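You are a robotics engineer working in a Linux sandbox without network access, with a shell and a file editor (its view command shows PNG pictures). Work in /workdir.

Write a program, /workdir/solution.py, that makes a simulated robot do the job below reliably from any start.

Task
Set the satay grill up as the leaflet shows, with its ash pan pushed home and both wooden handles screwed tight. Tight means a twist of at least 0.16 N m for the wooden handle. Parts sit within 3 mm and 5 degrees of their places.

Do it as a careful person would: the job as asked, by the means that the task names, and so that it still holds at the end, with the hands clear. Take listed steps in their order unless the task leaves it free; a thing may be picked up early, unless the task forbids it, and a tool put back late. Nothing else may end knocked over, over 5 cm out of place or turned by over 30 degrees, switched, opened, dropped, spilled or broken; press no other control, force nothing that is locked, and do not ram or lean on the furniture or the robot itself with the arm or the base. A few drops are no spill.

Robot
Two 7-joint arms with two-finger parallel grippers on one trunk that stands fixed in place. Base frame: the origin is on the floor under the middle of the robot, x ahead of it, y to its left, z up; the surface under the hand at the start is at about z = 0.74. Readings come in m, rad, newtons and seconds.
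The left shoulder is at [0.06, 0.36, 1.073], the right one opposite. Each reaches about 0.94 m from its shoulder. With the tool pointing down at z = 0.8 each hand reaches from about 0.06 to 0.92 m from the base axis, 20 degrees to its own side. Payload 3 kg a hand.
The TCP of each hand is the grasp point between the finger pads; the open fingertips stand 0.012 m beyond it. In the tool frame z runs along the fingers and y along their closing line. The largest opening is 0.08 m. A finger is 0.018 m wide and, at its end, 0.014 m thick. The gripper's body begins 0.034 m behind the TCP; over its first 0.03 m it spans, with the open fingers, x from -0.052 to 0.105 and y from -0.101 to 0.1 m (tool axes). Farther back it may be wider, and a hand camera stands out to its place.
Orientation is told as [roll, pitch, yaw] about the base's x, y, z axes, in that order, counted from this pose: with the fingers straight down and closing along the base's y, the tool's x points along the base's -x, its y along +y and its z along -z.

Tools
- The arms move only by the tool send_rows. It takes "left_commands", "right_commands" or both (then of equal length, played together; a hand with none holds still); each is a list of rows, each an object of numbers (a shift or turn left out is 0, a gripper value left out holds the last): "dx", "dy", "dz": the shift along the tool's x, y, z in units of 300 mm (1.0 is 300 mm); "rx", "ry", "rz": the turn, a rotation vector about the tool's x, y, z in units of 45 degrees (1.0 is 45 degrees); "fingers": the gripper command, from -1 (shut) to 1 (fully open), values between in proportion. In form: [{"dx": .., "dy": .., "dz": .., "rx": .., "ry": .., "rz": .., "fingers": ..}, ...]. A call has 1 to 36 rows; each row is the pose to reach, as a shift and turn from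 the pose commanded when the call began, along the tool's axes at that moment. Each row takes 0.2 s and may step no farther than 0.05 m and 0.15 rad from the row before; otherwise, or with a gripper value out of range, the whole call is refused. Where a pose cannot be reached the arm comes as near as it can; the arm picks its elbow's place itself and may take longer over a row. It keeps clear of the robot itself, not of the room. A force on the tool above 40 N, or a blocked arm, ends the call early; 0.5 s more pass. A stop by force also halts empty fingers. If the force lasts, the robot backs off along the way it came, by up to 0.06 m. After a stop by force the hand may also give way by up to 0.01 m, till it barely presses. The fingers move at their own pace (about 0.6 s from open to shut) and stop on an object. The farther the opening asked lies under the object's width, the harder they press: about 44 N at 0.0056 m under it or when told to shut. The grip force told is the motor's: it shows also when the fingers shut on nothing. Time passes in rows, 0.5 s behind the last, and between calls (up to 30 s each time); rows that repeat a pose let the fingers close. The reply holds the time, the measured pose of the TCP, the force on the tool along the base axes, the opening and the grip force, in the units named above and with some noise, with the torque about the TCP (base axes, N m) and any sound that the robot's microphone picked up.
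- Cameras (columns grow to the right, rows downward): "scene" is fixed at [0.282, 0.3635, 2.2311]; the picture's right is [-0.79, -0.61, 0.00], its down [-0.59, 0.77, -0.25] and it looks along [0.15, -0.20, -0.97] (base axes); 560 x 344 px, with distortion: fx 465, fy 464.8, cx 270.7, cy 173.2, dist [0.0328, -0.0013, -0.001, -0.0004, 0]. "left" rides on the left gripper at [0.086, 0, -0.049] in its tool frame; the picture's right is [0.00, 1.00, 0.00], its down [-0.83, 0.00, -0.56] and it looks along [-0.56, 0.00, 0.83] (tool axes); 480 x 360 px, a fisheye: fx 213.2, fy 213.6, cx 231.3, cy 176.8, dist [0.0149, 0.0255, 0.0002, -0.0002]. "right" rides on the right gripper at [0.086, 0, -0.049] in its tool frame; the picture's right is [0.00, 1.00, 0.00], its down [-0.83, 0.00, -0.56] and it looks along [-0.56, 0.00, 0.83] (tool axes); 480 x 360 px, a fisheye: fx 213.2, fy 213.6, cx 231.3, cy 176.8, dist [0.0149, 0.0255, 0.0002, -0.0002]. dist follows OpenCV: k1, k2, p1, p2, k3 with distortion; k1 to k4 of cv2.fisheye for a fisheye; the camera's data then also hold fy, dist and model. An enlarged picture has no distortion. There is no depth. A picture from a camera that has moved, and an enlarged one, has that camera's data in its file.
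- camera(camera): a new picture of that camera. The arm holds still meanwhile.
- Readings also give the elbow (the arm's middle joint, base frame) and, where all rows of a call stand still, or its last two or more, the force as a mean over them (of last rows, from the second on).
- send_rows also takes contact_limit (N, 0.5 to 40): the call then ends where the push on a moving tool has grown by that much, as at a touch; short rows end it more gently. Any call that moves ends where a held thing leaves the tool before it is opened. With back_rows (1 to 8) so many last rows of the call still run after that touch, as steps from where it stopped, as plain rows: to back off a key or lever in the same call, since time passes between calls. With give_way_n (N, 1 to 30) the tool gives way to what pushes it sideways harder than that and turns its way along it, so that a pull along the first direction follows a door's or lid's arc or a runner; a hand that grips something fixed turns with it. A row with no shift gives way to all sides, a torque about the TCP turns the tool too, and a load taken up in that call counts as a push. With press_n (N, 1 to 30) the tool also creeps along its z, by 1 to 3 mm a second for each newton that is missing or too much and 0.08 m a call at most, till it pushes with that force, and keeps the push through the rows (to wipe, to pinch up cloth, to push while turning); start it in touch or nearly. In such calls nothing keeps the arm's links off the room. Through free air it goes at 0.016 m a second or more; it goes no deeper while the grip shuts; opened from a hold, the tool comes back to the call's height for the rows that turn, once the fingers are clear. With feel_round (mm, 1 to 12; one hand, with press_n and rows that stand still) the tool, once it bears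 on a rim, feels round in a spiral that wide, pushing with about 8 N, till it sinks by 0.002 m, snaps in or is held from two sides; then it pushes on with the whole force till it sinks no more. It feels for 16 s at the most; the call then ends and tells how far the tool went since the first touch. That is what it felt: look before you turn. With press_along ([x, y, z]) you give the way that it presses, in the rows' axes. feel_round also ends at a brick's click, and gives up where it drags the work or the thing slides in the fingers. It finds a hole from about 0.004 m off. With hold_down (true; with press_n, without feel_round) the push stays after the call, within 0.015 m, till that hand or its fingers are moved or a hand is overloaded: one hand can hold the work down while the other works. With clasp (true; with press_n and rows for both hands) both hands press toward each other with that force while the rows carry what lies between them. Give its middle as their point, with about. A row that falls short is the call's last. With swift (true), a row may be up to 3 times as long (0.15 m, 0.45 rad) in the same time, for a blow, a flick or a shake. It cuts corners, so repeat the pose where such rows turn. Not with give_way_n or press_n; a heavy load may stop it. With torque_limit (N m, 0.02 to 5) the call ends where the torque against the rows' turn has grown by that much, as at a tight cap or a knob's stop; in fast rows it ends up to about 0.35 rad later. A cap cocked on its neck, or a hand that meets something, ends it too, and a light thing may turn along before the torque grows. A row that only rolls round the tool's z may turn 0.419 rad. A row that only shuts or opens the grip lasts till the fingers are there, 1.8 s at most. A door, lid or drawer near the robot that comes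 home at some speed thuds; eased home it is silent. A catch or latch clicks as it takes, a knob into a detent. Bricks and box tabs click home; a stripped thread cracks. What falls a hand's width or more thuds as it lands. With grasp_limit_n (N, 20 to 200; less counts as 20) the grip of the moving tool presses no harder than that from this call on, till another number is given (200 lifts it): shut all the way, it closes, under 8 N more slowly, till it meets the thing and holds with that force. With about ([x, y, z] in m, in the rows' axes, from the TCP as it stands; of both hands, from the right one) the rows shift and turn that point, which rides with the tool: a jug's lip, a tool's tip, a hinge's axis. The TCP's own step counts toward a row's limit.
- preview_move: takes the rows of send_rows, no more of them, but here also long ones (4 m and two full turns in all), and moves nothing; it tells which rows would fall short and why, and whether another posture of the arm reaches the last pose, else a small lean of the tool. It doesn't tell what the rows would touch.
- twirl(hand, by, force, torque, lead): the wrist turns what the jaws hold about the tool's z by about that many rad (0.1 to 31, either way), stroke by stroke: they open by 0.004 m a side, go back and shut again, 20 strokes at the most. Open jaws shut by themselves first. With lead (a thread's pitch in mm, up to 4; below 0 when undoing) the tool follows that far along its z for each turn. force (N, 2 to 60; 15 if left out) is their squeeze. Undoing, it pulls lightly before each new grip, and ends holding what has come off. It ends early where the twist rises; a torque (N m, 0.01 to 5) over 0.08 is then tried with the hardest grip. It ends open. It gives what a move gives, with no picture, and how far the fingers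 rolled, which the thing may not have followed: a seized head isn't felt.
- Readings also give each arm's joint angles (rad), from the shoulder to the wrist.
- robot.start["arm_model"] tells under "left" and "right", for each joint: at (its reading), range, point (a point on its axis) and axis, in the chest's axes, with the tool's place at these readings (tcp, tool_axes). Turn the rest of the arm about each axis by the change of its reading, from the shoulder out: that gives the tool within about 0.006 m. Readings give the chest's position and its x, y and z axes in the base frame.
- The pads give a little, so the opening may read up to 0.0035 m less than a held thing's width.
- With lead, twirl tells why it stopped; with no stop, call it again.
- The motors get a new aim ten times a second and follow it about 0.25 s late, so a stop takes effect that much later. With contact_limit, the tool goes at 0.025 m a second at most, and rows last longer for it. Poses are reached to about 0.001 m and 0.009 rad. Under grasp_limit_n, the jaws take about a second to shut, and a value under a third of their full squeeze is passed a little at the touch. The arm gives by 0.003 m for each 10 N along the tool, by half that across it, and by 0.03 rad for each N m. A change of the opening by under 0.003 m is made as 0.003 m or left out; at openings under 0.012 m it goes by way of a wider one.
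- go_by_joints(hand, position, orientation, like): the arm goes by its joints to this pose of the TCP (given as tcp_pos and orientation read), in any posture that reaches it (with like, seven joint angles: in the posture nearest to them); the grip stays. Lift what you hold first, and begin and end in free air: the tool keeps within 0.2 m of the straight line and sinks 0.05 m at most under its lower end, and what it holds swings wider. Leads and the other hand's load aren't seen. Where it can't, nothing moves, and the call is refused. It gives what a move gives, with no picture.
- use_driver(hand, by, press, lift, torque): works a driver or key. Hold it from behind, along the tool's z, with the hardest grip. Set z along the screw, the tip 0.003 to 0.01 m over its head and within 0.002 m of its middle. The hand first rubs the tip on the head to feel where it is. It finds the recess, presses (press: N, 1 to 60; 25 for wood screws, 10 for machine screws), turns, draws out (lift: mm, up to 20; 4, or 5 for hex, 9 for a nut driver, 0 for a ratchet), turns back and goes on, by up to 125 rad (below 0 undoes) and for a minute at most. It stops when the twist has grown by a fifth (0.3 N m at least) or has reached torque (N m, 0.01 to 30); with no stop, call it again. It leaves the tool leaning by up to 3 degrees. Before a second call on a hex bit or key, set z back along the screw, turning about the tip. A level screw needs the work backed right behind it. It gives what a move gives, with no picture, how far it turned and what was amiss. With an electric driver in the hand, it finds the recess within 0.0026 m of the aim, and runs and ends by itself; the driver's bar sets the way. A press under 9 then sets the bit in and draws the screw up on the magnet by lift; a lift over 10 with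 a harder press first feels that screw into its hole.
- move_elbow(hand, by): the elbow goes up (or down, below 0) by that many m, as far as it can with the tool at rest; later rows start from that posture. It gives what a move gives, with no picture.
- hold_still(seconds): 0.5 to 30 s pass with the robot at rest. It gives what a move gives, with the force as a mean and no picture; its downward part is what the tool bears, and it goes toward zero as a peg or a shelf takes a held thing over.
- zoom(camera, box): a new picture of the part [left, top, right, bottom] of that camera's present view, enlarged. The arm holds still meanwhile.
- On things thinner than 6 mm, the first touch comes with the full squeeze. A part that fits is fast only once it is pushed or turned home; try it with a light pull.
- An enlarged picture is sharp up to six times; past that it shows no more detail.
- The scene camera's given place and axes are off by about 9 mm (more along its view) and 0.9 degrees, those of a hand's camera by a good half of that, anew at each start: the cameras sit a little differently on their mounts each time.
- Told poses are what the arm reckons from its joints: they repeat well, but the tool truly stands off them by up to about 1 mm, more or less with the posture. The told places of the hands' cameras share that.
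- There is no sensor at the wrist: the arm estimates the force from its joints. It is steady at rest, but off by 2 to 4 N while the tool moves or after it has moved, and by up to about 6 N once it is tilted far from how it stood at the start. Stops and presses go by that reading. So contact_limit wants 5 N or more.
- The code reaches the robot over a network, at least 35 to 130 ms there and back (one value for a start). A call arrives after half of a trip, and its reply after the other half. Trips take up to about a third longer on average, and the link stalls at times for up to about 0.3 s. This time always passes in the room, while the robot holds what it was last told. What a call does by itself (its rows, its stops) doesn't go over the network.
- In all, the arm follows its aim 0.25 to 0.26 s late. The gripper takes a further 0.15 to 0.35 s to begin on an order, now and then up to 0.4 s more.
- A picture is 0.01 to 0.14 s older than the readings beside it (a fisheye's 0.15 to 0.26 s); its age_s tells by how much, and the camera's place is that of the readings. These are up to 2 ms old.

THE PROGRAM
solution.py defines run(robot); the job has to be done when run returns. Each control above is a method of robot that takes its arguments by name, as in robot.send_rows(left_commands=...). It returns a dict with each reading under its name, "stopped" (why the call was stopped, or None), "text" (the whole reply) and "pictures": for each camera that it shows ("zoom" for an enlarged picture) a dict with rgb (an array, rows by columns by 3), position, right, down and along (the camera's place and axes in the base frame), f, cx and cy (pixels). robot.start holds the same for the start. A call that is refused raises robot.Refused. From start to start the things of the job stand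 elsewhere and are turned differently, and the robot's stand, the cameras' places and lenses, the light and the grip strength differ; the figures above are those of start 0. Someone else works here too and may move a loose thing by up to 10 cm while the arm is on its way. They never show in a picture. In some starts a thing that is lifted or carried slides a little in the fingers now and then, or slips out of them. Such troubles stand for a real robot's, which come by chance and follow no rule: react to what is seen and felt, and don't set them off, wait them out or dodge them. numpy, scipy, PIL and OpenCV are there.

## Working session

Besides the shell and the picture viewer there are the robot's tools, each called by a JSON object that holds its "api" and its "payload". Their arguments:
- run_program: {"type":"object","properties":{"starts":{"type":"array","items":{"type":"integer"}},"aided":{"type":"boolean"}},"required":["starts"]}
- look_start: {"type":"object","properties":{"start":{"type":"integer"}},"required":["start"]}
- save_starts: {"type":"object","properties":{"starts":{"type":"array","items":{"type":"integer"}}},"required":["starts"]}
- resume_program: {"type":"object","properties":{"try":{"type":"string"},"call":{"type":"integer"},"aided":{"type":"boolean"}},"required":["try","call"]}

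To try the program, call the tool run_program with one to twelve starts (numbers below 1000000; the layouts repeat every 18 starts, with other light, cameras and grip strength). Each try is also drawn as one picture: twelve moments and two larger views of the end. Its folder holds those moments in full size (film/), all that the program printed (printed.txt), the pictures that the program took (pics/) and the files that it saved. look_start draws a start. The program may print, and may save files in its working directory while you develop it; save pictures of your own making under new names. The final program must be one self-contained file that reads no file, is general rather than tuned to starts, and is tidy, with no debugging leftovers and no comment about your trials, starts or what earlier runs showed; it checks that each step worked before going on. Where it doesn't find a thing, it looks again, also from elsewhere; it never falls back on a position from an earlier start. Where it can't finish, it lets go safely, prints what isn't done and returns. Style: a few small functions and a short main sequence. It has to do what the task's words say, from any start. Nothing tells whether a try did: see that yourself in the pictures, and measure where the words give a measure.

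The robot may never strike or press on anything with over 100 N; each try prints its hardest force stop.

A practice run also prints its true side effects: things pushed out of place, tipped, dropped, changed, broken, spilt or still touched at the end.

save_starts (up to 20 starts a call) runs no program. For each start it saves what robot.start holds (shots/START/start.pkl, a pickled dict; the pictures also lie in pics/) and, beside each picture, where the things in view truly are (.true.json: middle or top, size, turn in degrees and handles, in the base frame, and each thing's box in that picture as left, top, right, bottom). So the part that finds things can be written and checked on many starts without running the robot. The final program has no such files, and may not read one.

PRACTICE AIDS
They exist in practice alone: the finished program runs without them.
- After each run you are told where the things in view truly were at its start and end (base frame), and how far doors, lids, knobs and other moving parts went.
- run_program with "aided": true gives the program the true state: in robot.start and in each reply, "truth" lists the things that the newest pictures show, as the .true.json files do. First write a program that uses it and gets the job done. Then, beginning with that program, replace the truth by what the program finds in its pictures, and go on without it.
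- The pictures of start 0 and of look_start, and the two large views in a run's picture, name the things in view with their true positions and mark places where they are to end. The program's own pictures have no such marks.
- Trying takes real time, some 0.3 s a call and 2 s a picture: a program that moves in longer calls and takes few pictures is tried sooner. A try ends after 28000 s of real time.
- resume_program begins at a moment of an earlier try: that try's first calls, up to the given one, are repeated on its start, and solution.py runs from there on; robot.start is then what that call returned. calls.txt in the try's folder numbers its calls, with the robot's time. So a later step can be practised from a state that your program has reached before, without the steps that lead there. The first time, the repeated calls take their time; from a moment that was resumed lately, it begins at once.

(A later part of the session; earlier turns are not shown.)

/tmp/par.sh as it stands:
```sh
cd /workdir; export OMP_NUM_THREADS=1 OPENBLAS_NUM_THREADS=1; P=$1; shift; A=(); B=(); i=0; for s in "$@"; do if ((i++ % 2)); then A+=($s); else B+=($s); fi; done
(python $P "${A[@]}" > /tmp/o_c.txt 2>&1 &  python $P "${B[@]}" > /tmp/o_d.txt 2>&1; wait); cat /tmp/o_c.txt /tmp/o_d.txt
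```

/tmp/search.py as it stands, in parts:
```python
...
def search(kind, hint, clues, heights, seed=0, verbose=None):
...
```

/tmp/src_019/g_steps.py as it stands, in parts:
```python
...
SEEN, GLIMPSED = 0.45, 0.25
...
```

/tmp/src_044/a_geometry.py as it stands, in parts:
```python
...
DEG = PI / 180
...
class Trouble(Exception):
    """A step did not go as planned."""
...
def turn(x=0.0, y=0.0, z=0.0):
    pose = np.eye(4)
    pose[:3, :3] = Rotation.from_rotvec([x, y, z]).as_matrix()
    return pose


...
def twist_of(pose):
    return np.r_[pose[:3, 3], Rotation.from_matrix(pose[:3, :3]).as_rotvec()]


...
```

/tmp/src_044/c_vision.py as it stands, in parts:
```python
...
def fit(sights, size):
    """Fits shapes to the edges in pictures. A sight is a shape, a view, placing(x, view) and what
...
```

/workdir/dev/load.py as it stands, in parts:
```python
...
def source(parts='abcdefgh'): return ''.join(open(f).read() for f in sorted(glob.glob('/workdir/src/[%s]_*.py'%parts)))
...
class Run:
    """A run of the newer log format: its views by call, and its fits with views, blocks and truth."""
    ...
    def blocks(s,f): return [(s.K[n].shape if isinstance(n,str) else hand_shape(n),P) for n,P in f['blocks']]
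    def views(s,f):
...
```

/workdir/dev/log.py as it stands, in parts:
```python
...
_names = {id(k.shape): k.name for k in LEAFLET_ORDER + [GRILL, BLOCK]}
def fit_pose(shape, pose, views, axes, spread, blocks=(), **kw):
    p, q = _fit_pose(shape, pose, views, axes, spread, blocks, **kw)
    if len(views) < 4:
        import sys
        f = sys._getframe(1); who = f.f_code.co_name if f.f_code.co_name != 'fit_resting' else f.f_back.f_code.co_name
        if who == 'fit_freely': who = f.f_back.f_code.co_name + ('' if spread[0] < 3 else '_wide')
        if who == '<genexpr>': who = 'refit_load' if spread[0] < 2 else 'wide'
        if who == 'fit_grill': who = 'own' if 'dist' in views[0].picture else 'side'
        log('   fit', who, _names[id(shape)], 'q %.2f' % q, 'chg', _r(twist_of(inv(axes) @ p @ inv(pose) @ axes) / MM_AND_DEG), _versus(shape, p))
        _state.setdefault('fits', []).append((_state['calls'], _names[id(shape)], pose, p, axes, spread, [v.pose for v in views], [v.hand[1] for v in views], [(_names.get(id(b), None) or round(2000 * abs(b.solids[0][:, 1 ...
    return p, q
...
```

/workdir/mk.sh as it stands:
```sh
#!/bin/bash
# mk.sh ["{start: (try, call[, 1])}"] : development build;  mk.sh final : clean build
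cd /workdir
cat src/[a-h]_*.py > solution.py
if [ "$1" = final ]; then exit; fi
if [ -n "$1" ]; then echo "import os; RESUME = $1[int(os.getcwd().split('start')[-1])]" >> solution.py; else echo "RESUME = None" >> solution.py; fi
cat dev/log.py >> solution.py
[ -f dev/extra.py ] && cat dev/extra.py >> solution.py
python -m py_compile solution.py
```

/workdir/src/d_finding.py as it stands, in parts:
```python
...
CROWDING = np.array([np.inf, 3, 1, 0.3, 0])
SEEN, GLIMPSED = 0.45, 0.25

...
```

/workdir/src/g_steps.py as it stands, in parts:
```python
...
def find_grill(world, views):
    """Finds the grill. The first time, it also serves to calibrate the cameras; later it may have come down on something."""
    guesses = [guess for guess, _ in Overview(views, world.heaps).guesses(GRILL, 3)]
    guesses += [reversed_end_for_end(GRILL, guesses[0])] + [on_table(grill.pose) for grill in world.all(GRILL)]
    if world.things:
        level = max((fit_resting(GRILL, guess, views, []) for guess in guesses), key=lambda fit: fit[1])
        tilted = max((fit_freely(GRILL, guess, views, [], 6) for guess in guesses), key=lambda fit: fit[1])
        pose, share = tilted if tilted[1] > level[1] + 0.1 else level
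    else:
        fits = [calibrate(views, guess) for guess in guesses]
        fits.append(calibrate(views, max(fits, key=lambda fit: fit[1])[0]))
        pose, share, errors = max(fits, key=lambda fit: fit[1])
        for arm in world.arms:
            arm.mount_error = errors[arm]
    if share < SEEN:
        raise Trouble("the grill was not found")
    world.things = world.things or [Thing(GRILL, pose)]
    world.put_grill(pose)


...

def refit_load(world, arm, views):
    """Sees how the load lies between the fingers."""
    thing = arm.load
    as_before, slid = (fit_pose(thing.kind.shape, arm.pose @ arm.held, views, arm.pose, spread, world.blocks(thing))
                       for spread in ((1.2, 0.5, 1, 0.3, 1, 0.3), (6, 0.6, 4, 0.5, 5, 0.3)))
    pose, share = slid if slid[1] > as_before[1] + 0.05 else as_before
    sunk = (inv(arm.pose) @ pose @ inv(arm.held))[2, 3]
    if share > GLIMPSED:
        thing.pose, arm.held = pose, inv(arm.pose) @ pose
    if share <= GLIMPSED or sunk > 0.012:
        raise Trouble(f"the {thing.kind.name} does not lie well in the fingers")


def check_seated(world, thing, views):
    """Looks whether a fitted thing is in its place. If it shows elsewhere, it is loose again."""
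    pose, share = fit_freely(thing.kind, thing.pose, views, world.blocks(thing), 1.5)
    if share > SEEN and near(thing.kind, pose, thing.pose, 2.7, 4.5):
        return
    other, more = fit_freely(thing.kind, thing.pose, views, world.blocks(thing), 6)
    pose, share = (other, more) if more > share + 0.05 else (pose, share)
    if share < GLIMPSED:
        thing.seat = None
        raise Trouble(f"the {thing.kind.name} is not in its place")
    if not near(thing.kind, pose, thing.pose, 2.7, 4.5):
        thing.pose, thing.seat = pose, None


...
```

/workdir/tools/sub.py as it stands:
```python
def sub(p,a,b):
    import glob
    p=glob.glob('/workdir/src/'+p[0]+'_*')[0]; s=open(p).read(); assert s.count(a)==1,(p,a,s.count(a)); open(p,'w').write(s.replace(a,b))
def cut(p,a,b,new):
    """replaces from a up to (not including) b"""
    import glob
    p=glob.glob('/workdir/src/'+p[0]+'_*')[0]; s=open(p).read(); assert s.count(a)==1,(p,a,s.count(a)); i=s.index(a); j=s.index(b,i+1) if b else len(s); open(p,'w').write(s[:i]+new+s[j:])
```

```bash
cd /workdir; python /tmp/z10.py
```

```text
169 held chg [-0.3, 0.0, -0.3, -0.0, 0.1, -0.1] pan in grill [28.9, -107.9, -2.7, -0.4, 0.0, 10.0]
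     start 0 q 0.61 [2.7, 0.1, 7.4, 0.0, 1.2, 0.0]
     start -24 q 0.34 [1.6, -0.2, 0.4, 0.5, -24.5, -0.1]
     start -12 q 0.61 [2.7, 0.1, 7.4, 0.0, 1.1, 0.0]
     start 12 q 0.64 [-0.3, -0.1, 2.9, -0.1, 18.6, -0.1]
     start 24 q 0.65 [-0.3, -0.1, 2.9, -0.0, 18.6, -0.1]
   as before q 0.29 0.4s
171 held chg [2.7, 0.1, 7.4, 0.0, 1.2, 0.0] pan in grill [-24.9, -88.8, -1.9, -0.7, -0.2, 9.7]
     start 0 q 0.52 [3.0, 0.2, 7.2, -0.2, 1.0, -0.1]
     start -24 q 0.41 [7.1, 0.1, 8.3, -0.1, -9.1, -0.0]
     start -12 q 0.45 [0.2, 0.0, 10.1, -0.0, -1.4, 0.1]
     start 12 q 0.74 [-3.9, 0.2, 5.8, -0.0, 18.7, 0.1]
     start 24 q 0.74 [-3.9, 0.2, 5.8, -0.0, 18.7, 0.1]
   as before q 0.52 0.5s
176 held chg [2.9, 0.2, 7.3, -0.1, 1.0, -0.0] pan in grill [-30.4, -104.7, 2.9, 1.0, -0.3, 6.7]
     start 0 q 0.49 [4.7, 0.1, 6.6, 0.0, -0.4, 0.1]
     start -24 q 0.41 [5.4, 0.3, 8.4, -0.0, -6.1, 0.1]
     start -12 q 0.51 [4.4, 0.1, 6.7, -0.0, -0.1, 0.1]
     start 12 q 0.64 [3.7, -0.0, 5.1, -0.0, 16.4, 0.3]
     start 24 q 0.65 [3.7, -0.0, 5.1, -0.0, 16.4, 0.4]
   as before q 0.47 0.5s
179 held chg [3.4, 0.3, 7.1, -0.1, 0.6, 0.0] pan in grill [-45.7, -105.2, 3.9, -0.3, -0.3, 1.5]
     start 0 q 0.58 [4.1, 0.4, 8.9, -0.0, -2.0, 0.1]
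     start -24 q 0.56 [4.5, 0.3, 9.9, -0.1, -5.3, 0.0]
     start -12 q 0.49 [6.7, 0.4, 9.7, -0.0, -8.8, 0.1]
     start 12 q 0.73 [3.5, 0.0, 1.4, -0.1, 14.9, -0.0]
     start 24 q 0.73 [3.5, 0.0, 1.4, -0.0, 14.9, -0.0]
   as before q 0.57 0.5s
184 held chg [4.0, 0.4, 8.1, -0.0, 0.0, 0.1] pan in grill [-49.1, -47.4, 0.7, 0.2, -0.2, -0.0]
     start 0 q 0.53 [1.3, 0.6, 8.9, 0.2, 2.9, 0.2]
     start -24 q 0.43 [4.1, 0.6, 10.7, 0.0, -6.7, 0.0]
     start -12 q 0.49 [1.8, 0.5, 10.0, -0.1, -0.7, -0.0]
     start 12 q 0.77 [-1.0, 0.5, 4.0, 0.0, 20.5, 0.1]
     start 24 q 0.77 [-1.0, 0.5, 4.0, 0.0, 20.5, 0.1]
   as before q 0.51 0.5s
187 held chg [3.7, 0.5, 8.5, 0.0, -0.2, 0.1] pan in grill [-47.8, -110.2, 3.6, -0.6, 0.0, 0.3]
     start 0 q 0.52 [5.1, 0.4, 7.5, 0.2, -0.1, 0.3]
     start -24 q 0.31 [-18.3, 0.4, 0.7, 0.1, -18.1, 0.1]
     start -12 q 0.45 [5.6, 0.5, 9.6, 0.2, -6.6, 0.2]
     start 12 q 0.56 [1.9, -0.7, 2.2, 0.3, 20.6, 0.2]
     start 24 q 0.59 [1.7, -0.7, 2.1, 0.3, 20.8, 0.2]
   as before q 0.52 0.5s
192 held chg [4.9, 0.4, 7.6, 0.1, -0.0, 0.3] pan in grill [-51.4, -104.1, 3.8, -0.3, -0.1, -0.3]
     start 0 q 0.51 [4.2, 0.4, 6.6, 0.4, 5.2, 0.6]
     start -24 q 0.35 [-6.2, 0.4, -1.4, 0.2, -29.4, 0.5]
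     start -12 q 0.49 [4.9, 0.6, 11.1, 0.4, -7.2, 0.4]
     start 12 q 0.70 [2.0, 0.1, 1.3, 0.3, 21.6, 0.3]
     start 24 q 0.70 [1.9, 0.1, 1.4, 0.3, 21.6, 0.4]
   as before q 0.49 0.5s
205 held chg [4.7, 0.6, 8.5, 0.3, -0.5, 0.3] pan in grill [-50.1, -103.3, 3.5, 0.6, -0.4, 0.5]
```

```bash
cd /workdir; python - <<'E'
import glob,re,numpy as np,collections
Q=collections.defaultdict(list)
for f in sorted(glob.glob('/workdir/runs/0[234]*_*/log.txt')):
    if f.split('/')[3]<'027': continue
    L=open(f).read().split('\n')
    for a,b in zip(L,L[1:]):
        m=re.search(r'fit refit_load (.*) q (\S+) chg (\[.*?\])',a); n=re.search(r'fit wide (.*) q (\S+) chg (\[.*?\])',b)
        if m and n:
            w=n if float(n[2])>float(m[2])+0.05 else m; c=eval(w[3]); Q[m[1]].append(float(w[2]))
            if abs(c[4])>7 or float(w[2])<0.4: print(f.split('/')[3],a[:12],m[1],m[2],n[2],c)
for k,v in Q.items(): print(k,len(v),np.round(np.percentile(v,[1,10,50]),2),'under .65: %.2f'%np.mean(np.array(v)<=0.65))
E
for d in runs/*; do n=$(ls $d/pics 2>/dev/null | wc -l); [ $n -gt 0 ] && echo -n "$(basename $d):$n "; done; df -h /workdir | tail -1
```

```text
027_start46 [79 184s]    skewer bar 0.77 0.99 [-3.8, -0.8, 2.9, 0.1, -8.9, -0.2]
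028_start38 [48 128s]    fire grate 0.18 0.15 [-2.4, 0.2, -2.2, -0.0, 0.5, 0.1]
030_start216 [371 883s]   wind shield 0.50 0.76 [0.7, 0.0, 3.4, 0.3, -9.8, -0.1]
030_start233 [254 651s]   charcoal log 0.36 0.37 [-0.4, -0.4, 0.1, -0.0, -0.2, -0.1]
wooden handle 154 [0.68 0.76 0.87] under .65: 0.01
skewer bar 215 [0.64 0.82 0.91] under .65: 0.02
fire grate 52 [0.34 0.54 0.69] under .65: 0.37
wind shield 82 [0.66 0.78 0.89] under .65: 0.01
ash pan 66 [0.5  0.8  0.91] under .65: 0.06
charcoal log 95 [0.43 0.54 0.7 ] under .65: 0.34
basting pot 37 [0.78 0.81 0.86] under .65: 0.00
pot lid 38 [0.68 0.76 0.84] under .65: 0.03
002_start0:2 031_start217:126 031_start234:76 031_start237:76 031_start238:74 031_start240:78 031_start241:78 031_start243:82 031_start246:78 031_start247:82 031_start248:80 031_start249:90 031_start251:80 032_start1000:374 032_start1001:398 032_start1002:294 032_start1003:332 032_start1004:554 032_start1005:316 032_start1006:600 032_start1007:264 032_start1008:252 032_start1009:322 032_start1010:298 032_start1011:260 035_start1004:6 036_start1004:12 037_start1004:14 038_start1009:374 039_start1009:16 040_start1009:6 041_start1009:30 042_start1009:50 043_start1004:54 044_start1012:406 044_start1013:406 044_start1014:278 044_start1015:298 044_start1016:186 044_start1017:348 044_start1018:304 044_start1019:276 044_start1020:268 044_start1021:270 /dev/vda        252G  4.0G   78G   5% /
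```

```bash
cd /workdir; python - <<'E'
exec(open('/workdir/tools/sub.py').read())
cut('g','def refit_load(world, arm, views):','def check_seated','''def refit_load(world, arm, views):
    """Sees how the load lies between the fingers: as before, slid a little, or swung."""
    def fit_from(swing, spread=(6, 0.6, 4, 0.5, 5, 0.3)):
        guess = arm.pose @ turn(y=swing * DEG) @ arm.held
        return fit_pose(thing.kind.shape, guess, views, arm.pose, spread, world.blocks(thing))

    thing = arm.load
    as_before, slid = fit_from(0, (1.2, 0.5, 1, 0.3, 1, 0.3)), fit_from(0)
    pose, share = slid if slid[1] > as_before[1] + 0.05 else as_before
    if share < PLAIN:
        swung = max(fit_from(-15), fit_from(15), key=share_of)
        pose, share = swung if swung[1] > max(PLAIN, share + 0.1) else (pose, share)
    _, _, sunk, _, swing, _ = twist_of(inv(arm.pose) @ pose @ inv(arm.held))
    if share > GLIMPSED:
        thing.pose, arm.held = pose, inv(arm.pose) @ pose
    if share <= GLIMPSED or sunk > 0.012 or abs(swing) > 12 * DEG:
        raise Trouble(f"the {thing.kind.name} does not lie well in the fingers")


''')
sub('d','SEEN, GLIMPSED = 0.45, 0.25','PLAIN, SEEN, GLIMPSED = 0.65, 0.45, 0.25    # shares of a shape\'s edges that are found in the pictures')
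sub('c','''def fit_pose(shape''','''def share_of(fitted):
    return fitted[1]


def fit_pose(shape''')
import re
p='/workdir/src/g_steps.py'; s=open(p).read(); s=s.replace('key=lambda fit: fit[1]','key=share_of'); open(p,'w').write(s)
E
sed -i "s/if who == '<genexpr>': who = /if who in ('<genexpr>', 'fit_from'): who = /" dev/log.py
sed -n '/^def find_grill/,/^def missing/p' src/g_steps.py; python /tmp/z10.py | grep -v '^   '
cat > /tmp/y7.py <<'E'
exec(open('/workdir/dev/load.py').read()); exec(source('abcdefg'))
for run in sys.argv[1:]:
    R=Run(run); n=m=0
    for f in R.fits:
        if f['who']!='refit_load' or f['q']>0.7: continue
        try: V=R.views(f); B=R.blocks(f)
        except Exception as e: continue
        k=f['kind']; A=f['axes']; held=inv(A)@f['init']; n+=1
        p0,q0=fit_pose(k.shape,f['init'],V,A,(1.2,0.5,1,0.3,1,0.3),B)
        S=[fit_pose(k.shape,A@turn(y=a*DEG)@held,V,A,(6,0.6,4,0.5,5,0.3),B) for a in (0,-15,15)]
        print(run,f['call'],k.name,len(V),'q0 %.2f'%q0,[(round(s[1],2),round(twist_of(inv(A)@s[0]@inv(held))[4]/DEG)) for s in S],flush=True)
E
bash /tmp/par.sh /tmp/y7.py 038_start1009 042_start1009 031_start217 031_start234 031_start237 031_start238 031_start240 031_start241 031_start243 031_start246 031_start247 031_start248 031_start249 031_start251 | sed 's/np.float64//g'
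```

```text
def find_grill(world, views):
    """Finds the grill. The first time, it also serves to calibrate the cameras; later it may have come down on something."""
    guesses = [guess for guess, _ in Overview(views, world.heaps).guesses(GRILL, 3)]
    guesses += [reversed_end_for_end(GRILL, guesses[0])] + [on_table(grill.pose) for grill in world.all(GRILL)]
    if world.things:
        level = max((fit_resting(GRILL, guess, views, []) for guess in guesses), key=share_of)
        tilted = max((fit_freely(GRILL, guess, views, [], 6) for guess in guesses), key=share_of)
        pose, share = tilted if tilted[1] > level[1] + 0.1 else level
    else:
        fits = [calibrate(views, guess) for guess in guesses]
        fits.append(calibrate(views, max(fits, key=share_of)[0]))
        pose, share, errors = max(fits, key=share_of)
        for arm in world.arms:
            arm.mount_error = errors[arm]
    if share < SEEN:
        raise Trouble("the grill was not found")
    world.things = world.things or [Thing(GRILL, pose)]
    world.put_grill(pose)


def missing(things):
169 held chg [-0.3, 0.0, -0.3, -0.0, 0.1, -0.1] pan in grill [28.9, -107.9, -2.7, -0.4, 0.0, 10.0]
171 held chg [2.7, 0.1, 7.4, 0.0, 1.2, 0.0] pan in grill [-24.9, -88.8, -1.9, -0.7, -0.2, 9.7]
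the ash pan does not lie well in the fingers
176 held chg [-3.9, 0.2, 5.8, -0.0, 18.7, 0.1] pan in grill [-30.1, -106.0, 2.6, -16.7, -1.3, 6.4]
179 held chg [-3.1, 0.2, 5.1, 0.0, 18.7, 0.1] pan in grill [-37.3, -112.9, 2.6, -18.3, -0.3, -0.1]
184 held chg [-3.0, 0.2, 5.5, -0.0, 20.9, -0.0] pan in grill [-32.3, -55.2, 0.2, -20.8, -0.1, -0.7]
187 held chg [-0.6, 0.1, 3.6, 0.1, 20.9, 0.1] pan in grill [-33.4, -115.6, 4.4, -21.8, -0.2, 0.6]
192 held chg [0.5, 0.6, 2.8, 0.1, 20.4, 0.3] pan in grill [-34.2, -112.9, 4.5, -20.7, -0.2, -0.2]
205 held chg [-0.0, 0.8, 3.4, 0.2, 21.5, 0.3] pan in grill [-34.2, -112.4, 4.1, -21.4, -0.4, 0.2]
031_start241 73 skewer bar 1 q0 0.69 [((0.63), -2), ((0.28), -5), ((0.6), 4)]
038_start1009 40 wooden handle 1 q0 0.70 [((0.73), 1), ((0.7), -1), ((0.53), 8)]
038_start1009 43 wooden handle 1 q0 0.62 [((0.83), 2), ((0.83), 1), ((0.84), 2)]
038_start1009 60 wooden handle 1 q0 0.65 [((0.68), -1), ((0.75), -2), ((0.71), 0)]
031_start217 42 skewer bar 2 q0 0.60 [((0.61), 0), ((0.59), 0), ((0.38), 6)]
031_start217 45 skewer bar 2 q0 0.62 [((0.62), 0), ((0.43), -6), ((0.42), 5)]
031_start217 51 skewer bar 2 q0 0.66 [((0.66), 1), ((0.66), 0), ((0.37), 7)]
```

```bash
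cd /workdir; ./mk.sh; cat runs/044_start1015/printed.txt runs/044_start1013/printed.txt
```

```text
the grill is no longer where it was
the ash pan did not go into its place
the ash pan is no longer where it was
```

{"api": "run_program", "payload": {"starts": [1016,1015,1013], "aided": false}}

```text
start 1016: the program ran to its end; ended at 1073 s after 454 calls; force stops 0; side effects: none; picture: runs/045_start1016/film.png
truly, at the start (base frame, m): satay grill middle [0.73, 0.164, 0.798], turned 87.0 degrees; ash pan middle [0.507, 0.142, 0.752], turned -92.0 degrees; fire grate middle [0.634, 0.467, 0.757], turned 0.0 degrees; charcoal log middle [0.48, 0.313, 0.757], turned 120.0 degrees; skewer bar middle [0.642, -0.113, 0.749], turned 2.0 degrees; charcoal log middle [0.567, 0.341, 0.757], turned -95.0 degrees; skewer bar middle [0.77, -0.306, 0.749], turned 106.0 degrees; wind shield middle [0.715, 0.605, 0.788], turned -17.0 degrees; basting pot middle [0.562, -0.013, 0.764], turned 14.0 degrees; basting pot lid middle [0.496, -0.244, 0.755], turned -1.0 degrees; wooden handle middle [0.669, -0.202, 0.756], turned 149.0 degrees; wooden handle middle [0.582, -0.214, 0.756], turned 38.0 degrees
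truly, at the end (base frame, m): satay grill middle [0.711, 0.179, 0.798], turned -100.0 degrees; ash pan middle [0.72, 0.178, 0.786], turned -100.0 degrees; fire grate middle [0.739, 0.173, 0.818], turned -101.0 degrees; charcoal log middle [0.753, 0.243, 0.822], turned 80.0 degrees; skewer bar middle [0.71, 0.179, 0.85], turned 80.0 degrees; charcoal log middle [0.728, 0.104, 0.822], turned -101.0 degrees; skewer bar middle [0.769, 0.168, 0.85], turned 80.0 degrees; wind shield middle [0.794, 0.163, 0.856], turned -100.0 degrees; basting pot middle [0.628, 0.054, 0.822], turned 13.0 degrees; basting pot lid middle [0.628, 0.054, 0.854], turned -15.0 degrees; wooden handle middle [0.703, -0.02, 0.847], turned 37.0 degrees; wooden handle middle [0.775, 0.367, 0.847], turned -130.0 degrees; slotted block middle [0.715, 0.605, 0.753], turned -107.0 degrees
the left hand did not get where it was sent (stopped in row 9 (left hand): the held thing left the tool; the commanded pose is now the measured one)

start 1015: the program ran to its end; ended at 1289 s after 550 calls; force stops 0; side effects: none; picture: runs/045_start1015/film.png
truly, at the start (base frame, m): satay grill middle [0.745, 0.121, 0.798], turned 89.0 degrees; ash pan middle [0.544, 0.113, 0.752], turned -88.0 degrees; fire grate middle [0.675, 0.419, 0.757], turned 3.0 degrees; charcoal log middle [0.482, 0.321, 0.757], turned -87.0 degrees; skewer bar middle [0.629, -0.165, 0.749], turned -7.0 degrees; charcoal log middle [0.594, 0.281, 0.757], turned -93.0 degrees; skewer bar middle [0.641, -0.219, 0.749], turned -1.0 degrees; wind shield middle [0.603, 0.543, 0.788], turned 9.0 degrees; basting pot middle [0.521, -0.091, 0.764], turned -9.0 degrees; basting pot lid middle [0.579, -0.286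, 0.755], turned 116.0 degrees; wooden handle middle [0.709, -0.322, 0.756], turned -19.0 degrees; wooden handle middle [0.76, -0.434, 0.756], turned -55.0 degrees
truly, at the end (base frame, m): satay grill middle [0.698, 0.109, 0.798], turned -90.0 degrees; ash pan middle [0.707, 0.108, 0.786], turned -90.0 degrees; fire grate middle [0.727, 0.109, 0.818], turned -90.0 degrees; charcoal log middle [0.727, 0.18, 0.822], turned 89.0 degrees; skewer bar middle [0.757, 0.109, 0.85], turned -90.0 degrees; charcoal log middle [0.727, 0.037, 0.822], turned -90.0 degrees; skewer bar middle [0.697, 0.109, 0.85], turned 90.0 degrees; wind shield middle [0.782, 0.109, 0.856], turned -90.0 degrees; basting pot middle [0.64, -0.028, 0.822], turned 176.0 degrees; basting pot lid middle [0.64, -0.028, 0.854], turned -23.0 degrees; wooden handle middle [0.727, 0.306, 0.847], turned -119.0 degrees; wooden handle middle [0.727, -0.088, 0.847], turned 177.0 degrees; slotted block middle [0.603, 0.543, 0.753], turned -81.0 degrees
the robot refused send_rows: row 1 steps farther than a row can; nothing moved
no way was found to fit the ash pan

start 1013: the program ran to its end; ended at 1046 s after 464 calls; force stops 0; side effects: none; picture: runs/045_start1013/film.png
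truly, at the start (base frame, m): satay grill middle [0.79, 0.044, 0.798], turned -97.0 degrees; ash pan middle [0.573, 0.066, 0.752], turned 86.0 degrees; fire grate middle [0.696, 0.364, 0.757], turned 1.0 degrees; charcoal log middle [0.537, 0.248, 0.757], turned -80.0 degrees; skewer bar middle [0.711, -0.21, 0.749], turned 0.0 degrees; charcoal log middle [0.621, 0.243, 0.757], turned -80.0 degrees; skewer bar middle [0.652, -0.26, 0.749], turned 1.0 degrees; wind shield middle [0.749, 0.48, 0.788], turned 7.0 degrees; basting pot middle [0.576, -0.152, 0.764], turned 179.0 degrees; basting pot lid middle [0.713, -0.458, 0.755], turned 13.0 degrees; wooden handle middle [0.579, -0.375, 0.756], turned -65.0 degrees; wooden handle middle [0.681, -0.32, 0.756], turned 13.0 degrees; grill leaflet middle [1.043, 0.059, 0.873], turned -88.0 degrees; slotted block middle [0.749, 0.48, 0.753], turned -83.0 degrees
truly, at the end (base frame, m): satay grill middle [0.712, 0.096, 0.798], turned -90.0 degrees; ash pan middle [0.722, 0.095, 0.786], turned -90.0 degrees; fire grate middle [0.741, 0.096, 0.818], turned -90.0 degrees; charcoal log middle [0.742, 0.167, 0.822], turned -90.0 degrees; skewer bar middle [0.772, 0.096, 0.85], turned 90.0 degrees; charcoal log middle [0.742, 0.024, 0.822], turned -90.0 degrees; skewer bar middle [0.711, 0.096, 0.85], turned -90.0 degrees; wind shield middle [0.797, 0.094, 0.856], turned -90.0 degrees; basting pot middle [0.654, -0.042, 0.822], turned 174.0 degrees; basting pot lid middle [0.654, -0.042, 0.854], turned 98.0 degrees; wooden handle middle [0.742, 0.293, 0.847], turned -120.0 degrees; wooden handle middle [0.742, -0.101, 0.847], turned -30.0 degrees; slotted block middle [0.749, 0.48, 0.753], turned -83.0 degrees
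the ash pan does not lie well in the fingers
```

```bash
cd /workdir; for s in 1016 1015 1013; do echo == $s; grep -v "   fit " runs/045_start$s/log.txt | cut -c1-260 | head -70; done
```

```text
== 1016
[0 0s] START 18:10:43 vm 2 /workdir/runs/045_start1016
[0 0s] LOOK_ROUND
[9 28s]    move_elbow {'hand': 'left', 'by': 0.2}  left hand out of reach, approached as far as the arm can: row 1 [([1.1, -0.4, 0.9], 0.08)]
[29 73s] TAKE_STOCK
[29 73s]   found grill grate pan log log pot lid handle handle bar bar block shield [[10.2, 3.0, 3.1, 0.6, -0.1, -0.2], [-2.7, -7.8, -2.9, -0.1, 0.8, 0.1]] cpu 47
[29 73s] CARRY_GRILL
[51 150s] CARRY_GRILL
[55 167s]    go_by_joints {'before': [1.836, 0.204, -2.442, 2.325, 0.531, 1.115, -2.042], 'after': [-0.534, -0.157, -0.04, 2.339, 0.389, 1.058, -1.939]}  UNTWIST [([-2.2, 1.6, -2.7], 0.0141)]
[77 213s] INSTALL wooden handle
[77 213s] PICK wooden handle right grasp [7] from [0.604, -0.198, 0.756] to [0.63, 0.05, 0.797] spot dq [[-0.6, 1.2], [-0.1, 0.1]]
[79 223s]    move_elbow {'hand': 'left', 'by': 0.2}  left hand out of reach, approached as far as the arm can: row 1 [([-0.1, -0.4, 0.0], 0.0141)]
[80 227s]    go_by_joints {'before': [-2.536, 0.192, 1.897, 2.224, 0.18, 1.063, -1.873], 'after': [-0.735, -0.056, 0.058, 2.211, 0.375, 1.11, -2.018]}  UNTWIST [([0.0, 0.3, -0.7], 0.0141)]
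[91 242s] PUT_ASIDE
[99 257s] PICK wooden handle left grasp [0] from [0.63, 0.05, 0.797] to [0.775, 0.365, 0.82] seat dq [[-0.0, 0.1], [0.2, -0.2]]
[110 279s] FIT_IN
[116 288s] FEEL_ONTO_STUD left
[121 293s] SCREW_TIGHT left
[122 361s]    twirl {'hand': 'left', 'by': 25, 'lead': 1.25, 'torque': 0.3}  fingers rolled: 17.628 / strokes: 7 [([-0.5, 0.2, 0.8], 0.0483)]
[123 388s]    twirl {'hand': 'left', 'by': 25, 'lead': 1.25, 'torque': 0.3} the twist at the wrist rose to the torque asked for fingers rolled: 1.902 / strokes: 3 [([0.2, 0.3, -0.2], 0.0489)]
[126 390s] PICK wooden handle right grasp [7] from [0.648, -0.188, 0.756] to [0.629, 0.053, 0.798] spot dq [[-0.3, 0.4], [0.9, -0.9]]
[137 413s] PUT_ASIDE
[139 420s]    move_elbow {'hand': 'right', 'by': 0.2}  right hand out of reach, approached as far as the arm can: row 1 [([-3.3, -0.7, -1.6], 0.0307)]
[144 427s] PICK wooden handle left grasp [0] from [0.629, 0.053, 0.798] to [0.705, -0.021, 0.821] seat dq [[-0.2, 0.2], [0.2, -0.3]]
[155 449s] FIT_IN
[157 456s]    move_elbow {'hand': 'left', 'by': 0.2}  left hand out of reach, approached as far as the arm can: row 1 [([1.1, -1.0, -0.6], 0.0315)]
[162 460s] FEEL_ONTO_STUD left
[167 466s] SCREW_TIGHT left
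[168 532s]    twirl {'hand': 'left', 'by': 25, 'lead': 1.25, 'torque': 0.3}  fingers rolled: 18.151 / strokes: 7 [([-0.3, 0.6, -0.7], 0.0491)]
[169 556s]    twirl {'hand': 'left', 'by': 25, 'lead': 1.25, 'torque': 0.3} the twist at the wrist rose to the torque asked for fingers rolled: 0.716 / strokes: 2 [([-1.0, -0.7, -0.1], 0.0483)]
[172 558s] INSTALL ash pan
[172 558s] PICK ash pan right grasp [1] from [0.475, 0.143, 0.74] to [0.688, 0.183, 0.774] seat dq [[-0.1, 0.1], [1.0, -1.0]]
[184 583s] FIT_IN
[188 588s] PUSH_HOME right
[195 600s] INSTALL fire grate
[195 600s] PICK fire grate left grasp [0] from [0.633, 0.467, 0.74] to [0.741, 0.174, 0.802] seat dq [[0.3, -0.3], [0.0, -0.1]]
[208 627s] FIT_IN
[216 640s] PUSH_HOME left
[217 644s]    send_rows {'contact_limit': 10} stopped in row 18 (left hand): the force on the tool changed by as much as was asked; the   [([-0.2, 0.3, -0.7], 0.008)]
[223 649s] INSTALL charcoal log
[223 649s] PICK charcoal log left grasp [4] from [0.48, 0.313, 0.74] to [0.752, 0.243, 0.805] seat dq [[-0.2, 0.2], [0.6, -0.6]]
[232 663s] FIT_IN
[238 671s] PUSH_HOME left
[245 679s] PICK charcoal log left grasp [4] from [0.567, 0.341, 0.74] to [0.727, 0.103, 0.806] seat dq [[-0.3, 0.4], [0.6, -0.6]]
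[254 692s] FIT_IN
[260 700s] PUSH_HOME left
[267 709s] INSTALL skewer bar
[267 709s] PICK skewer bar left grasp [31] from [0.642, -0.113, 0.74] to [0.71, 0.178, 0.841] seat dq [[-0.3, 0.4], [0.6, -0.6]]
[277 746s] FIT_IN
[283 755s] PUSH_HOME left
[290 762s] LOOK_ALONG left skewer bar
[292 765s] PICK skewer bar right grasp [31] from [0.771, -0.307, 0.74] to [0.45, 0.1, 0.74] spot dq [[-0.3, 0.4], [0.6, -0.6]]
[305 793s] PUT_ASIDE
[311 805s] PICK skewer bar left grasp [31] from [0.45, 0.1, 0.74] to [0.769, 0.168, 0.842] seat dq [[-0.1, 0.1], [0.2, -0.2]]
[322 828s] FIT_IN
[323 830s]    send_rows {} stopped in row 9 (left hand): the held thing left the tool; the commanded pose is now the  heard: thud [([1.3, 0.7, -1.0], 0.0)]
[323 830s] TROUBLE in fit_in the left hand did not get where it was sent (stopped in row 9 (left hand): the held thing left the tool; the commanded pose is now the measured one)
[323 830s] TROUBLE in install the left hand did not get where it was sent (stopped in row 9 (left hand): the held thing left the tool; the commanded pose is now the measured one)
[323 830s] LET_GO
[327 834s] LOOK_ROUND
[331 847s]    move_elbow {'hand': 'left', 'by': 0.2}  left hand out of reach, approached as far as the arm can: row 1 [([1.6, 0.3, 1.0], 0.0796)]
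[356 906s] TAKE_STOCK
[356 906s]   found grill grate* pan* log* log* handle* handle* bar* pot lid bar block shield [[10.2, 3.0, 3.1, 0.6, -0.1, -0.2], [-2.7, -7.8, -2.9, -0.1, 0.8, 0.1]] cpu 57
[356 906s] INSTALL wooden handle
[356 906s] INSTALL ash pan
[356 906s] INSTALL fire grate
[356 906s] INSTALL charcoal log
[356 906s] INSTALL skewer bar
[356 906s] PICK skewer bar left grasp [22] from [0.506, 0.115, 0.74] to [0.769, 0.169, 0.841] seat dq [[0.1, -0.1], [0.3, -0.3]]
[365 951s] FIT_IN
[371 959s] PUSH_HOME left
== 1015
[0 0s] START 18:10:43 vm 2 /workdir/runs/045_start1015
[0 0s] LOOK_ROUND
[28 71s] TAKE_STOCK
[28 71s]   found grill grate pan log log pot lid handle handle bar bar block shield [[1.6, 2.4, -0.4, 0.5, -0.3, -0.2], [1.7, 1.2, 1.4, -1.0, -0.1, -0.1]] cpu 46
[28 71s] CARRY_GRILL
[49 144s] CARRY_GRILL
[53 162s]    go_by_joints {'before': [1.822, 0.222, -2.431, 2.337, 0.545, 1.117, -2.051], 'after': [-0.524, -0.169, -0.052, 2.349, 0.384, 1.052, -1.923]}  UNTWIST [([1.4, -1.2, -0.2], 0.0139)]
[57 173s]    move_elbow {'hand': 'left', 'by': 0.2}  left hand out of reach, approached as far as the arm can: row 1 [([1.6, -0.5, 0.9], 0.0136)]
[71 202s]    send_rows {}  left hand out of reach, approached as far as the arm can: row 27 (row 27: the arm would meet the other arm; short by 0.005 m and 0.035 rad) / [[-2.421, -0.311, 2.85, 2.29, 1.229, 0.091, -1.204], [0.3, 0.846, 0.365, 1.29, -0.307, 1.05
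[72 202s] TROUBLE in carry_grill the robot refused send_rows: row 1 steps farther than a row can; nothing moved
[72 202s] LET_GO
[76 209s] LOOK_ROUND
[78 217s]    go_by_joints {'before': [-2.489, 0.234, 1.852, 2.234, 0.147, 1.049, -1.847], 'after': [-0.771, -0.058, 0.086, 2.218, 0.393, 1.112, -2.035]}  UNTWIST [([0.8, -0.9, 1.5], 0.0139)]
[85 235s]    move_elbow {'hand': 'left', 'by': 0.2}  left hand out of reach, approached as far as the arm can: row 1 [([1.0, -1.6, 0.0], 0.0795)]
[91 251s]    move_elbow {'hand': 'left', 'by': 0.2}  left hand out of reach, approached as far as the arm can: row 1 [([1.3, -1.8, -0.1], 0.0795)]
[94 257s]    move_elbow {'hand': 'left', 'by': 0.2}  left hand out of reach, approached as far as the arm can: row 1 [([0.4, -0.3, -0.4], 0.0795)]
[97 262s]    move_elbow {'hand': 'left', 'by': 0.2}  left hand out of reach, approached as far as the arm can: row 1 [([1.2, -0.8, 1.1], 0.0795)]
[98 266s]    go_by_joints {'before': [-2.478, 0.246, 1.847, 2.236, 0.129, 1.047, -1.834], 'after': [-0.799, -0.063, 0.117, 2.227, 0.398, 1.101, -2.035]}  UNTWIST [([0.3, -1.7, 1.6], 0.0795)]
[106 286s]    move_elbow {'hand': 'right', 'by': 0.2}  right hand out of reach, approached as far as the arm can: row 1 [([1.0, -0.2, 0.1], 0.08)]
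[113 300s] TAKE_STOCK
[113 300s]   anywhere ash pan at [0.537, 0.116, 0.752] in grill [-127.0, -30.0, 12.0] 
[113 300s]   found grill grate log log pot lid handle handle bar bar block shield pan [[1.6, 2.4, -0.4, 0.5, -0.3, -0.2], [1.7, 1.2, 1.4, -1.0, -0.1, -0.1]] cpu 71
[113 300s] CARRY_GRILL
[134 374s] INSTALL wooden handle
[134 374s] PICK wooden handle right grasp [7] from [0.736, -0.332, 0.756] to [0.639, -0.029, 0.797] spot dq [[-0.5, 0.6], [0.6, -0.7]]
[139 393s]    move_elbow {'hand': 'right', 'by': 0.2}  right hand out of reach, approached as far as the arm can: row 1 [([1.8, 0.0, 0.3], 0.0409)]
[146 401s] PUT_ASIDE
[153 415s]    send_rows {'contact_limit': 10} stopped in row 5 (right hand): the force on the tool changed by as much as was asked; the   [([2.2, -0.5, 3.6], 0.031)]
[155 418s] PICK wooden handle left grasp [0] from [0.639, -0.029, 0.797] to [0.728, 0.306, 0.82] seat dq [[-0.3, 0.3], [0.1, -0.2]]
[166 440s] FIT_IN
[171 448s] FEEL_ONTO_STUD left
[174 452s] SCREW_TIGHT left
[175 517s]    twirl {'hand': 'left', 'by': 25, 'lead': 1.25, 'torque': 0.3}  fingers rolled: 17.977 / strokes: 7 [([0.7, -0.5, -1.8], 0.0484)]
[176 540s]    twirl {'hand': 'left', 'by': 25, 'lead': 1.25, 'torque': 0.3} the twist at the wrist rose to the torque asked for fingers rolled: 0.559 / strokes: 2 [([-0.2, -1.1, 0.0], 0.0481)]
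[179 542s] PICK wooden handle right grasp [6] from [0.777, -0.457, 0.756] to [0.5, -0.3, 0.74] spot dq [[-0.1, 0.1], [0.8, -0.8]]
[184 562s]    move_elbow {'hand': 'right', 'by': 0.2}  right hand out of reach, approached as far as the arm can: row 1 [([2.2, 0.0, 0.7], 0.0409)]
[193 571s] PUT_ASIDE
[195 579s]    move_elbow {'hand': 'right', 'by': 0.2}  right hand out of reach, approached as far as the arm can: row 1 [([-0.9, -2.0, 0.2], 0.031)]
[200 584s]    send_rows {'contact_limit': 10} stopped in row 6 (right hand): the force on the tool changed by as much as was asked; the   [([-1.1, -2.0, 1.9], 0.031)]
[202 587s] PICK wooden handle right grasp [0] from [0.5, -0.3, 0.74] to [0.727, -0.088, 0.82] seat dq [[0.1, -0.1], [-0.5, 0.5]]
[213 609s] FIT_IN
[217 615s] FEEL_ONTO_STUD right
[222 621s] SCREW_TIGHT right
[223 696s]    twirl {'hand': 'right', 'by': 25, 'lead': 1.25, 'torque': 0.3} the twist at the wrist rose to the torque asked for fingers rolled: 18.535 / strokes: 8 [([1.0, 1.6, 0.7], 0.049)]
[226 698s] INSTALL ash pan
[226 698s] PICK charcoal log left grasp [3] from [0.595, 0.28, 0.74] to [0.5, -0.3, 0.74] spot dq [[0.1, -0.1], [-0.0, 0.0]]
[237 719s] PUT_ASIDE
[243 732s] PICK charcoal log left grasp [4] from [0.482, 0.32, 0.74] to [0.5, 0.4, 0.74] spot dq [[0.0, -0.0], [0.4, -0.4]]
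[252 748s] PUT_ASIDE
[258 756s]    send_rows {'contact_limit': 10} stopped in row 6 (left hand): the force on the tool changed by as much as was asked; the c  [([0.4, -0.8, 1.4], 0.0383)]
[260 759s] PICK basting pot right grasp [1] from [0.522, -0.093, 0.74] to [0.5, -0.4, 0.74] spot dq [[0.2, -0.1], [0.4, -0.4]]
[271 781s] PUT_ASIDE
[279 793s] TROUBLE in install no way was found to fit the ash pan
[279 793s] LET_GO
[283 799s] LOOK_ROUND
[292 823s]    move_elbow {'hand': 'left', 'by': 0.2}  left hand out of reach, approached as far as the arm can: row 1 [([1.6, 0.4, 0.0], 0.08)]
[306 856s]    move_elbow {'hand': 'right', 'by': 0.2}  right hand out of reach, approached as far as the arm can: row 1 [([0.2, 1.0, 0.6], 0.08)]
[313 869s] TAKE_STOCK
[313 869s]   found grill handle* handle* grate pan log log pot lid bar bar block shield [[1.6, 2.4, -0.4, 0.5, -0.3, -0.2], [1.7, 1.2, 1.4, -1.0, -0.1, -0.1]] cpu 69
[313 869s] INSTALL wooden handle
[313 869s] INSTALL ash pan
[313 869s] PICK ash pan right grasp [0] from [0.504, 0.114, 0.74] to [0.675, 0.109, 0.774] seat dq [[0.4, -0.4], [0.3, -0.3]]
[316 910s]    move_elbow {'hand': 'right', 'by': 0.2}  right hand out of reach, approached as far as the arm can: row 1 [([1.1, -1.0, 2.2], 0.0368)]
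[325 920s] FIT_IN
[331 926s] PUSH_HOME right
[332 932s]    send_rows {'contact_limit': 10} stopped in row 28 (right hand): the force on the tool changed by as much as was asked; the  [([-3.0, -2.1, 3.0], 0.0299)]
[338 937s] INSTALL fire grate
[338 937s] PICK fire grate left grasp [0] from [0.676, 0.418, 0.74] to [0.727, 0.11, 0.802] seat dq [[0.4, -0.4], [-2.7, 2.6]]
[340 946s]    move_elbow {'hand': 'right', 'by': 0.2}  right hand out of reach, approached as far as the arm can: row 1 [([0.1, -0.3, -0.6], 0.0371)]
[341 950s]    go_by_joints {'before': [-2.855, 0.251, 2.314, 2.356, 0.192, 0.998, -1.785], 'after': [-0.581, -0.164, 0.009, 2.344, 0.405, 1.051, -1.943]}  UNTWIST [([0.1, -0.7, -0.9], 0.0371)]
== 1013
[0 0s] START 18:10:45 vm 2 /workdir/runs/045_start1013
[0 0s] LOOK_ROUND
[9 28s]    move_elbow {'hand': 'left', 'by': 0.2}  left hand out of reach, approached as far as the arm can: row 1 [([0.6, -1.3, 2.2], 0.0801)]
[23 60s]    move_elbow {'hand': 'right', 'by': 0.2}  right hand out of reach, approached as far as the arm can: row 1 [([-1.3, 0.0, -1.1], 0.0801)]
[30 74s] TAKE_STOCK
[30 74s]   found grill grate pan log log pot lid handle handle bar bar block shield [[0.5, -3.5, -10.2, -0.1, 0.2, -0.2], [-7.4, 1.5, 7.1, 0.1, -0.2, -0.2]] cpu 47
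[30 74s] PICK ash pan left grasp [1] from [0.605, 0.063, 0.74] to [0.55, 0.05, 0.74] spot dq [[0.4, -0.4], [0.4, -0.4]]
[41 120s] PUT_ASIDE
[47 134s] CARRY_GRILL
[69 177s] INSTALL wooden handle
[69 177s] PICK wooden handle right grasp [7] from [0.589, -0.401, 0.756] to [0.653, -0.043, 0.797] spot dq [[0.4, -0.4], [-0.0, -0.0]]
[83 207s] PUT_ASIDE
[92 226s] PICK wooden handle left grasp [0] from [0.653, -0.043, 0.797] to [0.741, 0.292, 0.82] seat dq [[0.2, -0.2], [0.4, -0.4]]
[103 248s] FIT_IN
[107 255s] FEEL_ONTO_STUD left
[112 260s] SCREW_TIGHT left
[113 327s]    twirl {'hand': 'left', 'by': 25, 'lead': 1.25, 'torque': 0.3}  fingers rolled: 17.977 / strokes: 7 [([3.2, -1.4, 0.9], 0.0485)]
[114 351s]    twirl {'hand': 'left', 'by': 25, 'lead': 1.25, 'torque': 0.3} the twist at the wrist rose to the torque asked for fingers rolled: 0.559 / strokes: 2 [([5.2, -1.4, 1.6], 0.049)]
[117 353s] PICK wooden handle right grasp [6] from [0.706, -0.315, 0.756] to [0.55, -0.35, 0.74] spot dq [[-0.0, 0.0], [1.0, -1.0]]
[128 373s] PUT_ASIDE
[132 383s]    send_rows {'contact_limit': 10} stopped in row 5 (right hand): the force on the tool changed by as much as was asked; the   [([-0.8, 3.0, -1.7], 0.0309)]
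[134 386s] PICK wooden handle right grasp [0] from [0.55, -0.35, 0.74] to [0.742, -0.102, 0.82] seat dq [[0.2, -0.2], [0.7, -0.7]]
[144 404s] FIT_IN
[150 413s] FEEL_ONTO_STUD right
[153 417s] SCREW_TIGHT right
[154 501s]    twirl {'hand': 'right', 'by': 25, 'lead': 1.25, 'torque': 0.3} the twist at the wrist rose to the torque asked for fingers rolled: 18.85 / strokes: 9 [([0.0, 0.0, -0.6], 0.0486)]
[157 503s] INSTALL ash pan
[157 503s] PICK ash pan left grasp [0] from [0.55, 0.05, 0.74] to [0.689, 0.096, 0.773] seat dq [[0.2, -0.2], [-0.2, 0.3]]
[170 527s] FIT_IN
[173 530s] TROUBLE in fit_in the ash pan does not lie well in the fingers
[173 530s] TROUBLE in install the ash pan does not lie well in the fingers
[173 530s] LET_GO
[178 539s] LOOK_ROUND
[187 566s]    move_elbow {'hand': 'left', 'by': 0.2}  left hand out of reach, approached as far as the arm can: row 1 [([2.9, -0.8, 3.1], 0.0801)]
[201 600s]    move_elbow {'hand': 'right', 'by': 0.2}  right hand out of reach, approached as far as the arm can: row 1 [([0.5, 0.4, -1.8], 0.0796)]
[208 613s] TAKE_STOCK
[208 613s]   found grill handle* handle* grate pan log log pot lid bar bar block shield [[0.5, -3.5, -10.2, -0.1, 0.2, -0.2], [-7.4, 1.5, 7.1, 0.1, -0.2, -0.2]] cpu 57
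[208 613s] INSTALL wooden handle
[208 613s] INSTALL ash pan
[208 613s] PICK ash pan left grasp [1] from [0.577, 0.095, 0.74] to [0.689, 0.095, 0.774] seat dq [[0.3, -0.3], [1.1, -1.0]]
[218 659s] FIT_IN
[224 665s] PUSH_HOME left
[231 677s] INSTALL fire grate
[231 677s] PICK fire grate left grasp [0] from [0.696, 0.363, 0.74] to [0.742, 0.094, 0.802] seat dq [[-0.3, 0.2], [1.1, -1.0]]
[243 700s] FIT_IN
[247 708s] PUSH_HOME left
[254 717s] INSTALL charcoal log
[254 717s] PICK charcoal log left grasp [4] from [0.537, 0.247, 0.74] to [0.741, 0.165, 0.805] seat dq [[-0.0, 0.0], [1.1, -1.0]]
[263 732s] FIT_IN
[269 740s] PUSH_HOME left
[276 748s] PICK charcoal log left grasp [1] from [0.62, 0.242, 0.74] to [0.741, 0.024, 0.806] seat dq [[-0.2, 0.3], [1.1, -1.0]]
[287 763s] FIT_IN
[292 769s] PUSH_HOME left
[299 778s] INSTALL skewer bar
[299 778s] PICK skewer bar right grasp [22] from [0.651, -0.262, 0.74] to [0.711, 0.095, 0.841] seat dq [[-0.2, 0.3], [1.1, -1.0]]
[311 830s] FIT_IN
[322 844s] PUSH_HOME right
[329 850s] LOOK_ALONG right skewer bar
[331 855s]    move_elbow {'hand': 'right', 'by': 0.2}  right hand out of reach, approached as far as the arm can: row 1 [([-0.3, -0.5, -0.8], 0.0187)]
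[332 855s] PICK skewer bar right grasp [22] from [0.71, -0.212, 0.74] to [0.5, 0.05, 0.74] spot dq [[0.1, -0.0], [0.2, -0.3]]
[343 873s] PUT_ASIDE
[351 888s] PICK skewer bar left grasp [31] from [0.5, 0.05, 0.74] to [0.772, 0.095, 0.841] seat dq [[0.1, -0.0], [0.2, -0.2]]
[362 910s] FIT_IN
[368 918s] PUSH_HOME left
[375 925s] LOOK_ALONG left skewer bar
[377 928s] INSTALL wind shield
[377 928s] PICK wind shield left grasp [6] from [0.749, 0.479, 0.748] to [0.796, 0.095, 0.817] seat dq [[-0.3, 0.4], [1.0, -1.0]]
[388 944s] FIT_IN
[394 954s] PUSH_HOME left
[408 968s] PUSH_HOME left
```

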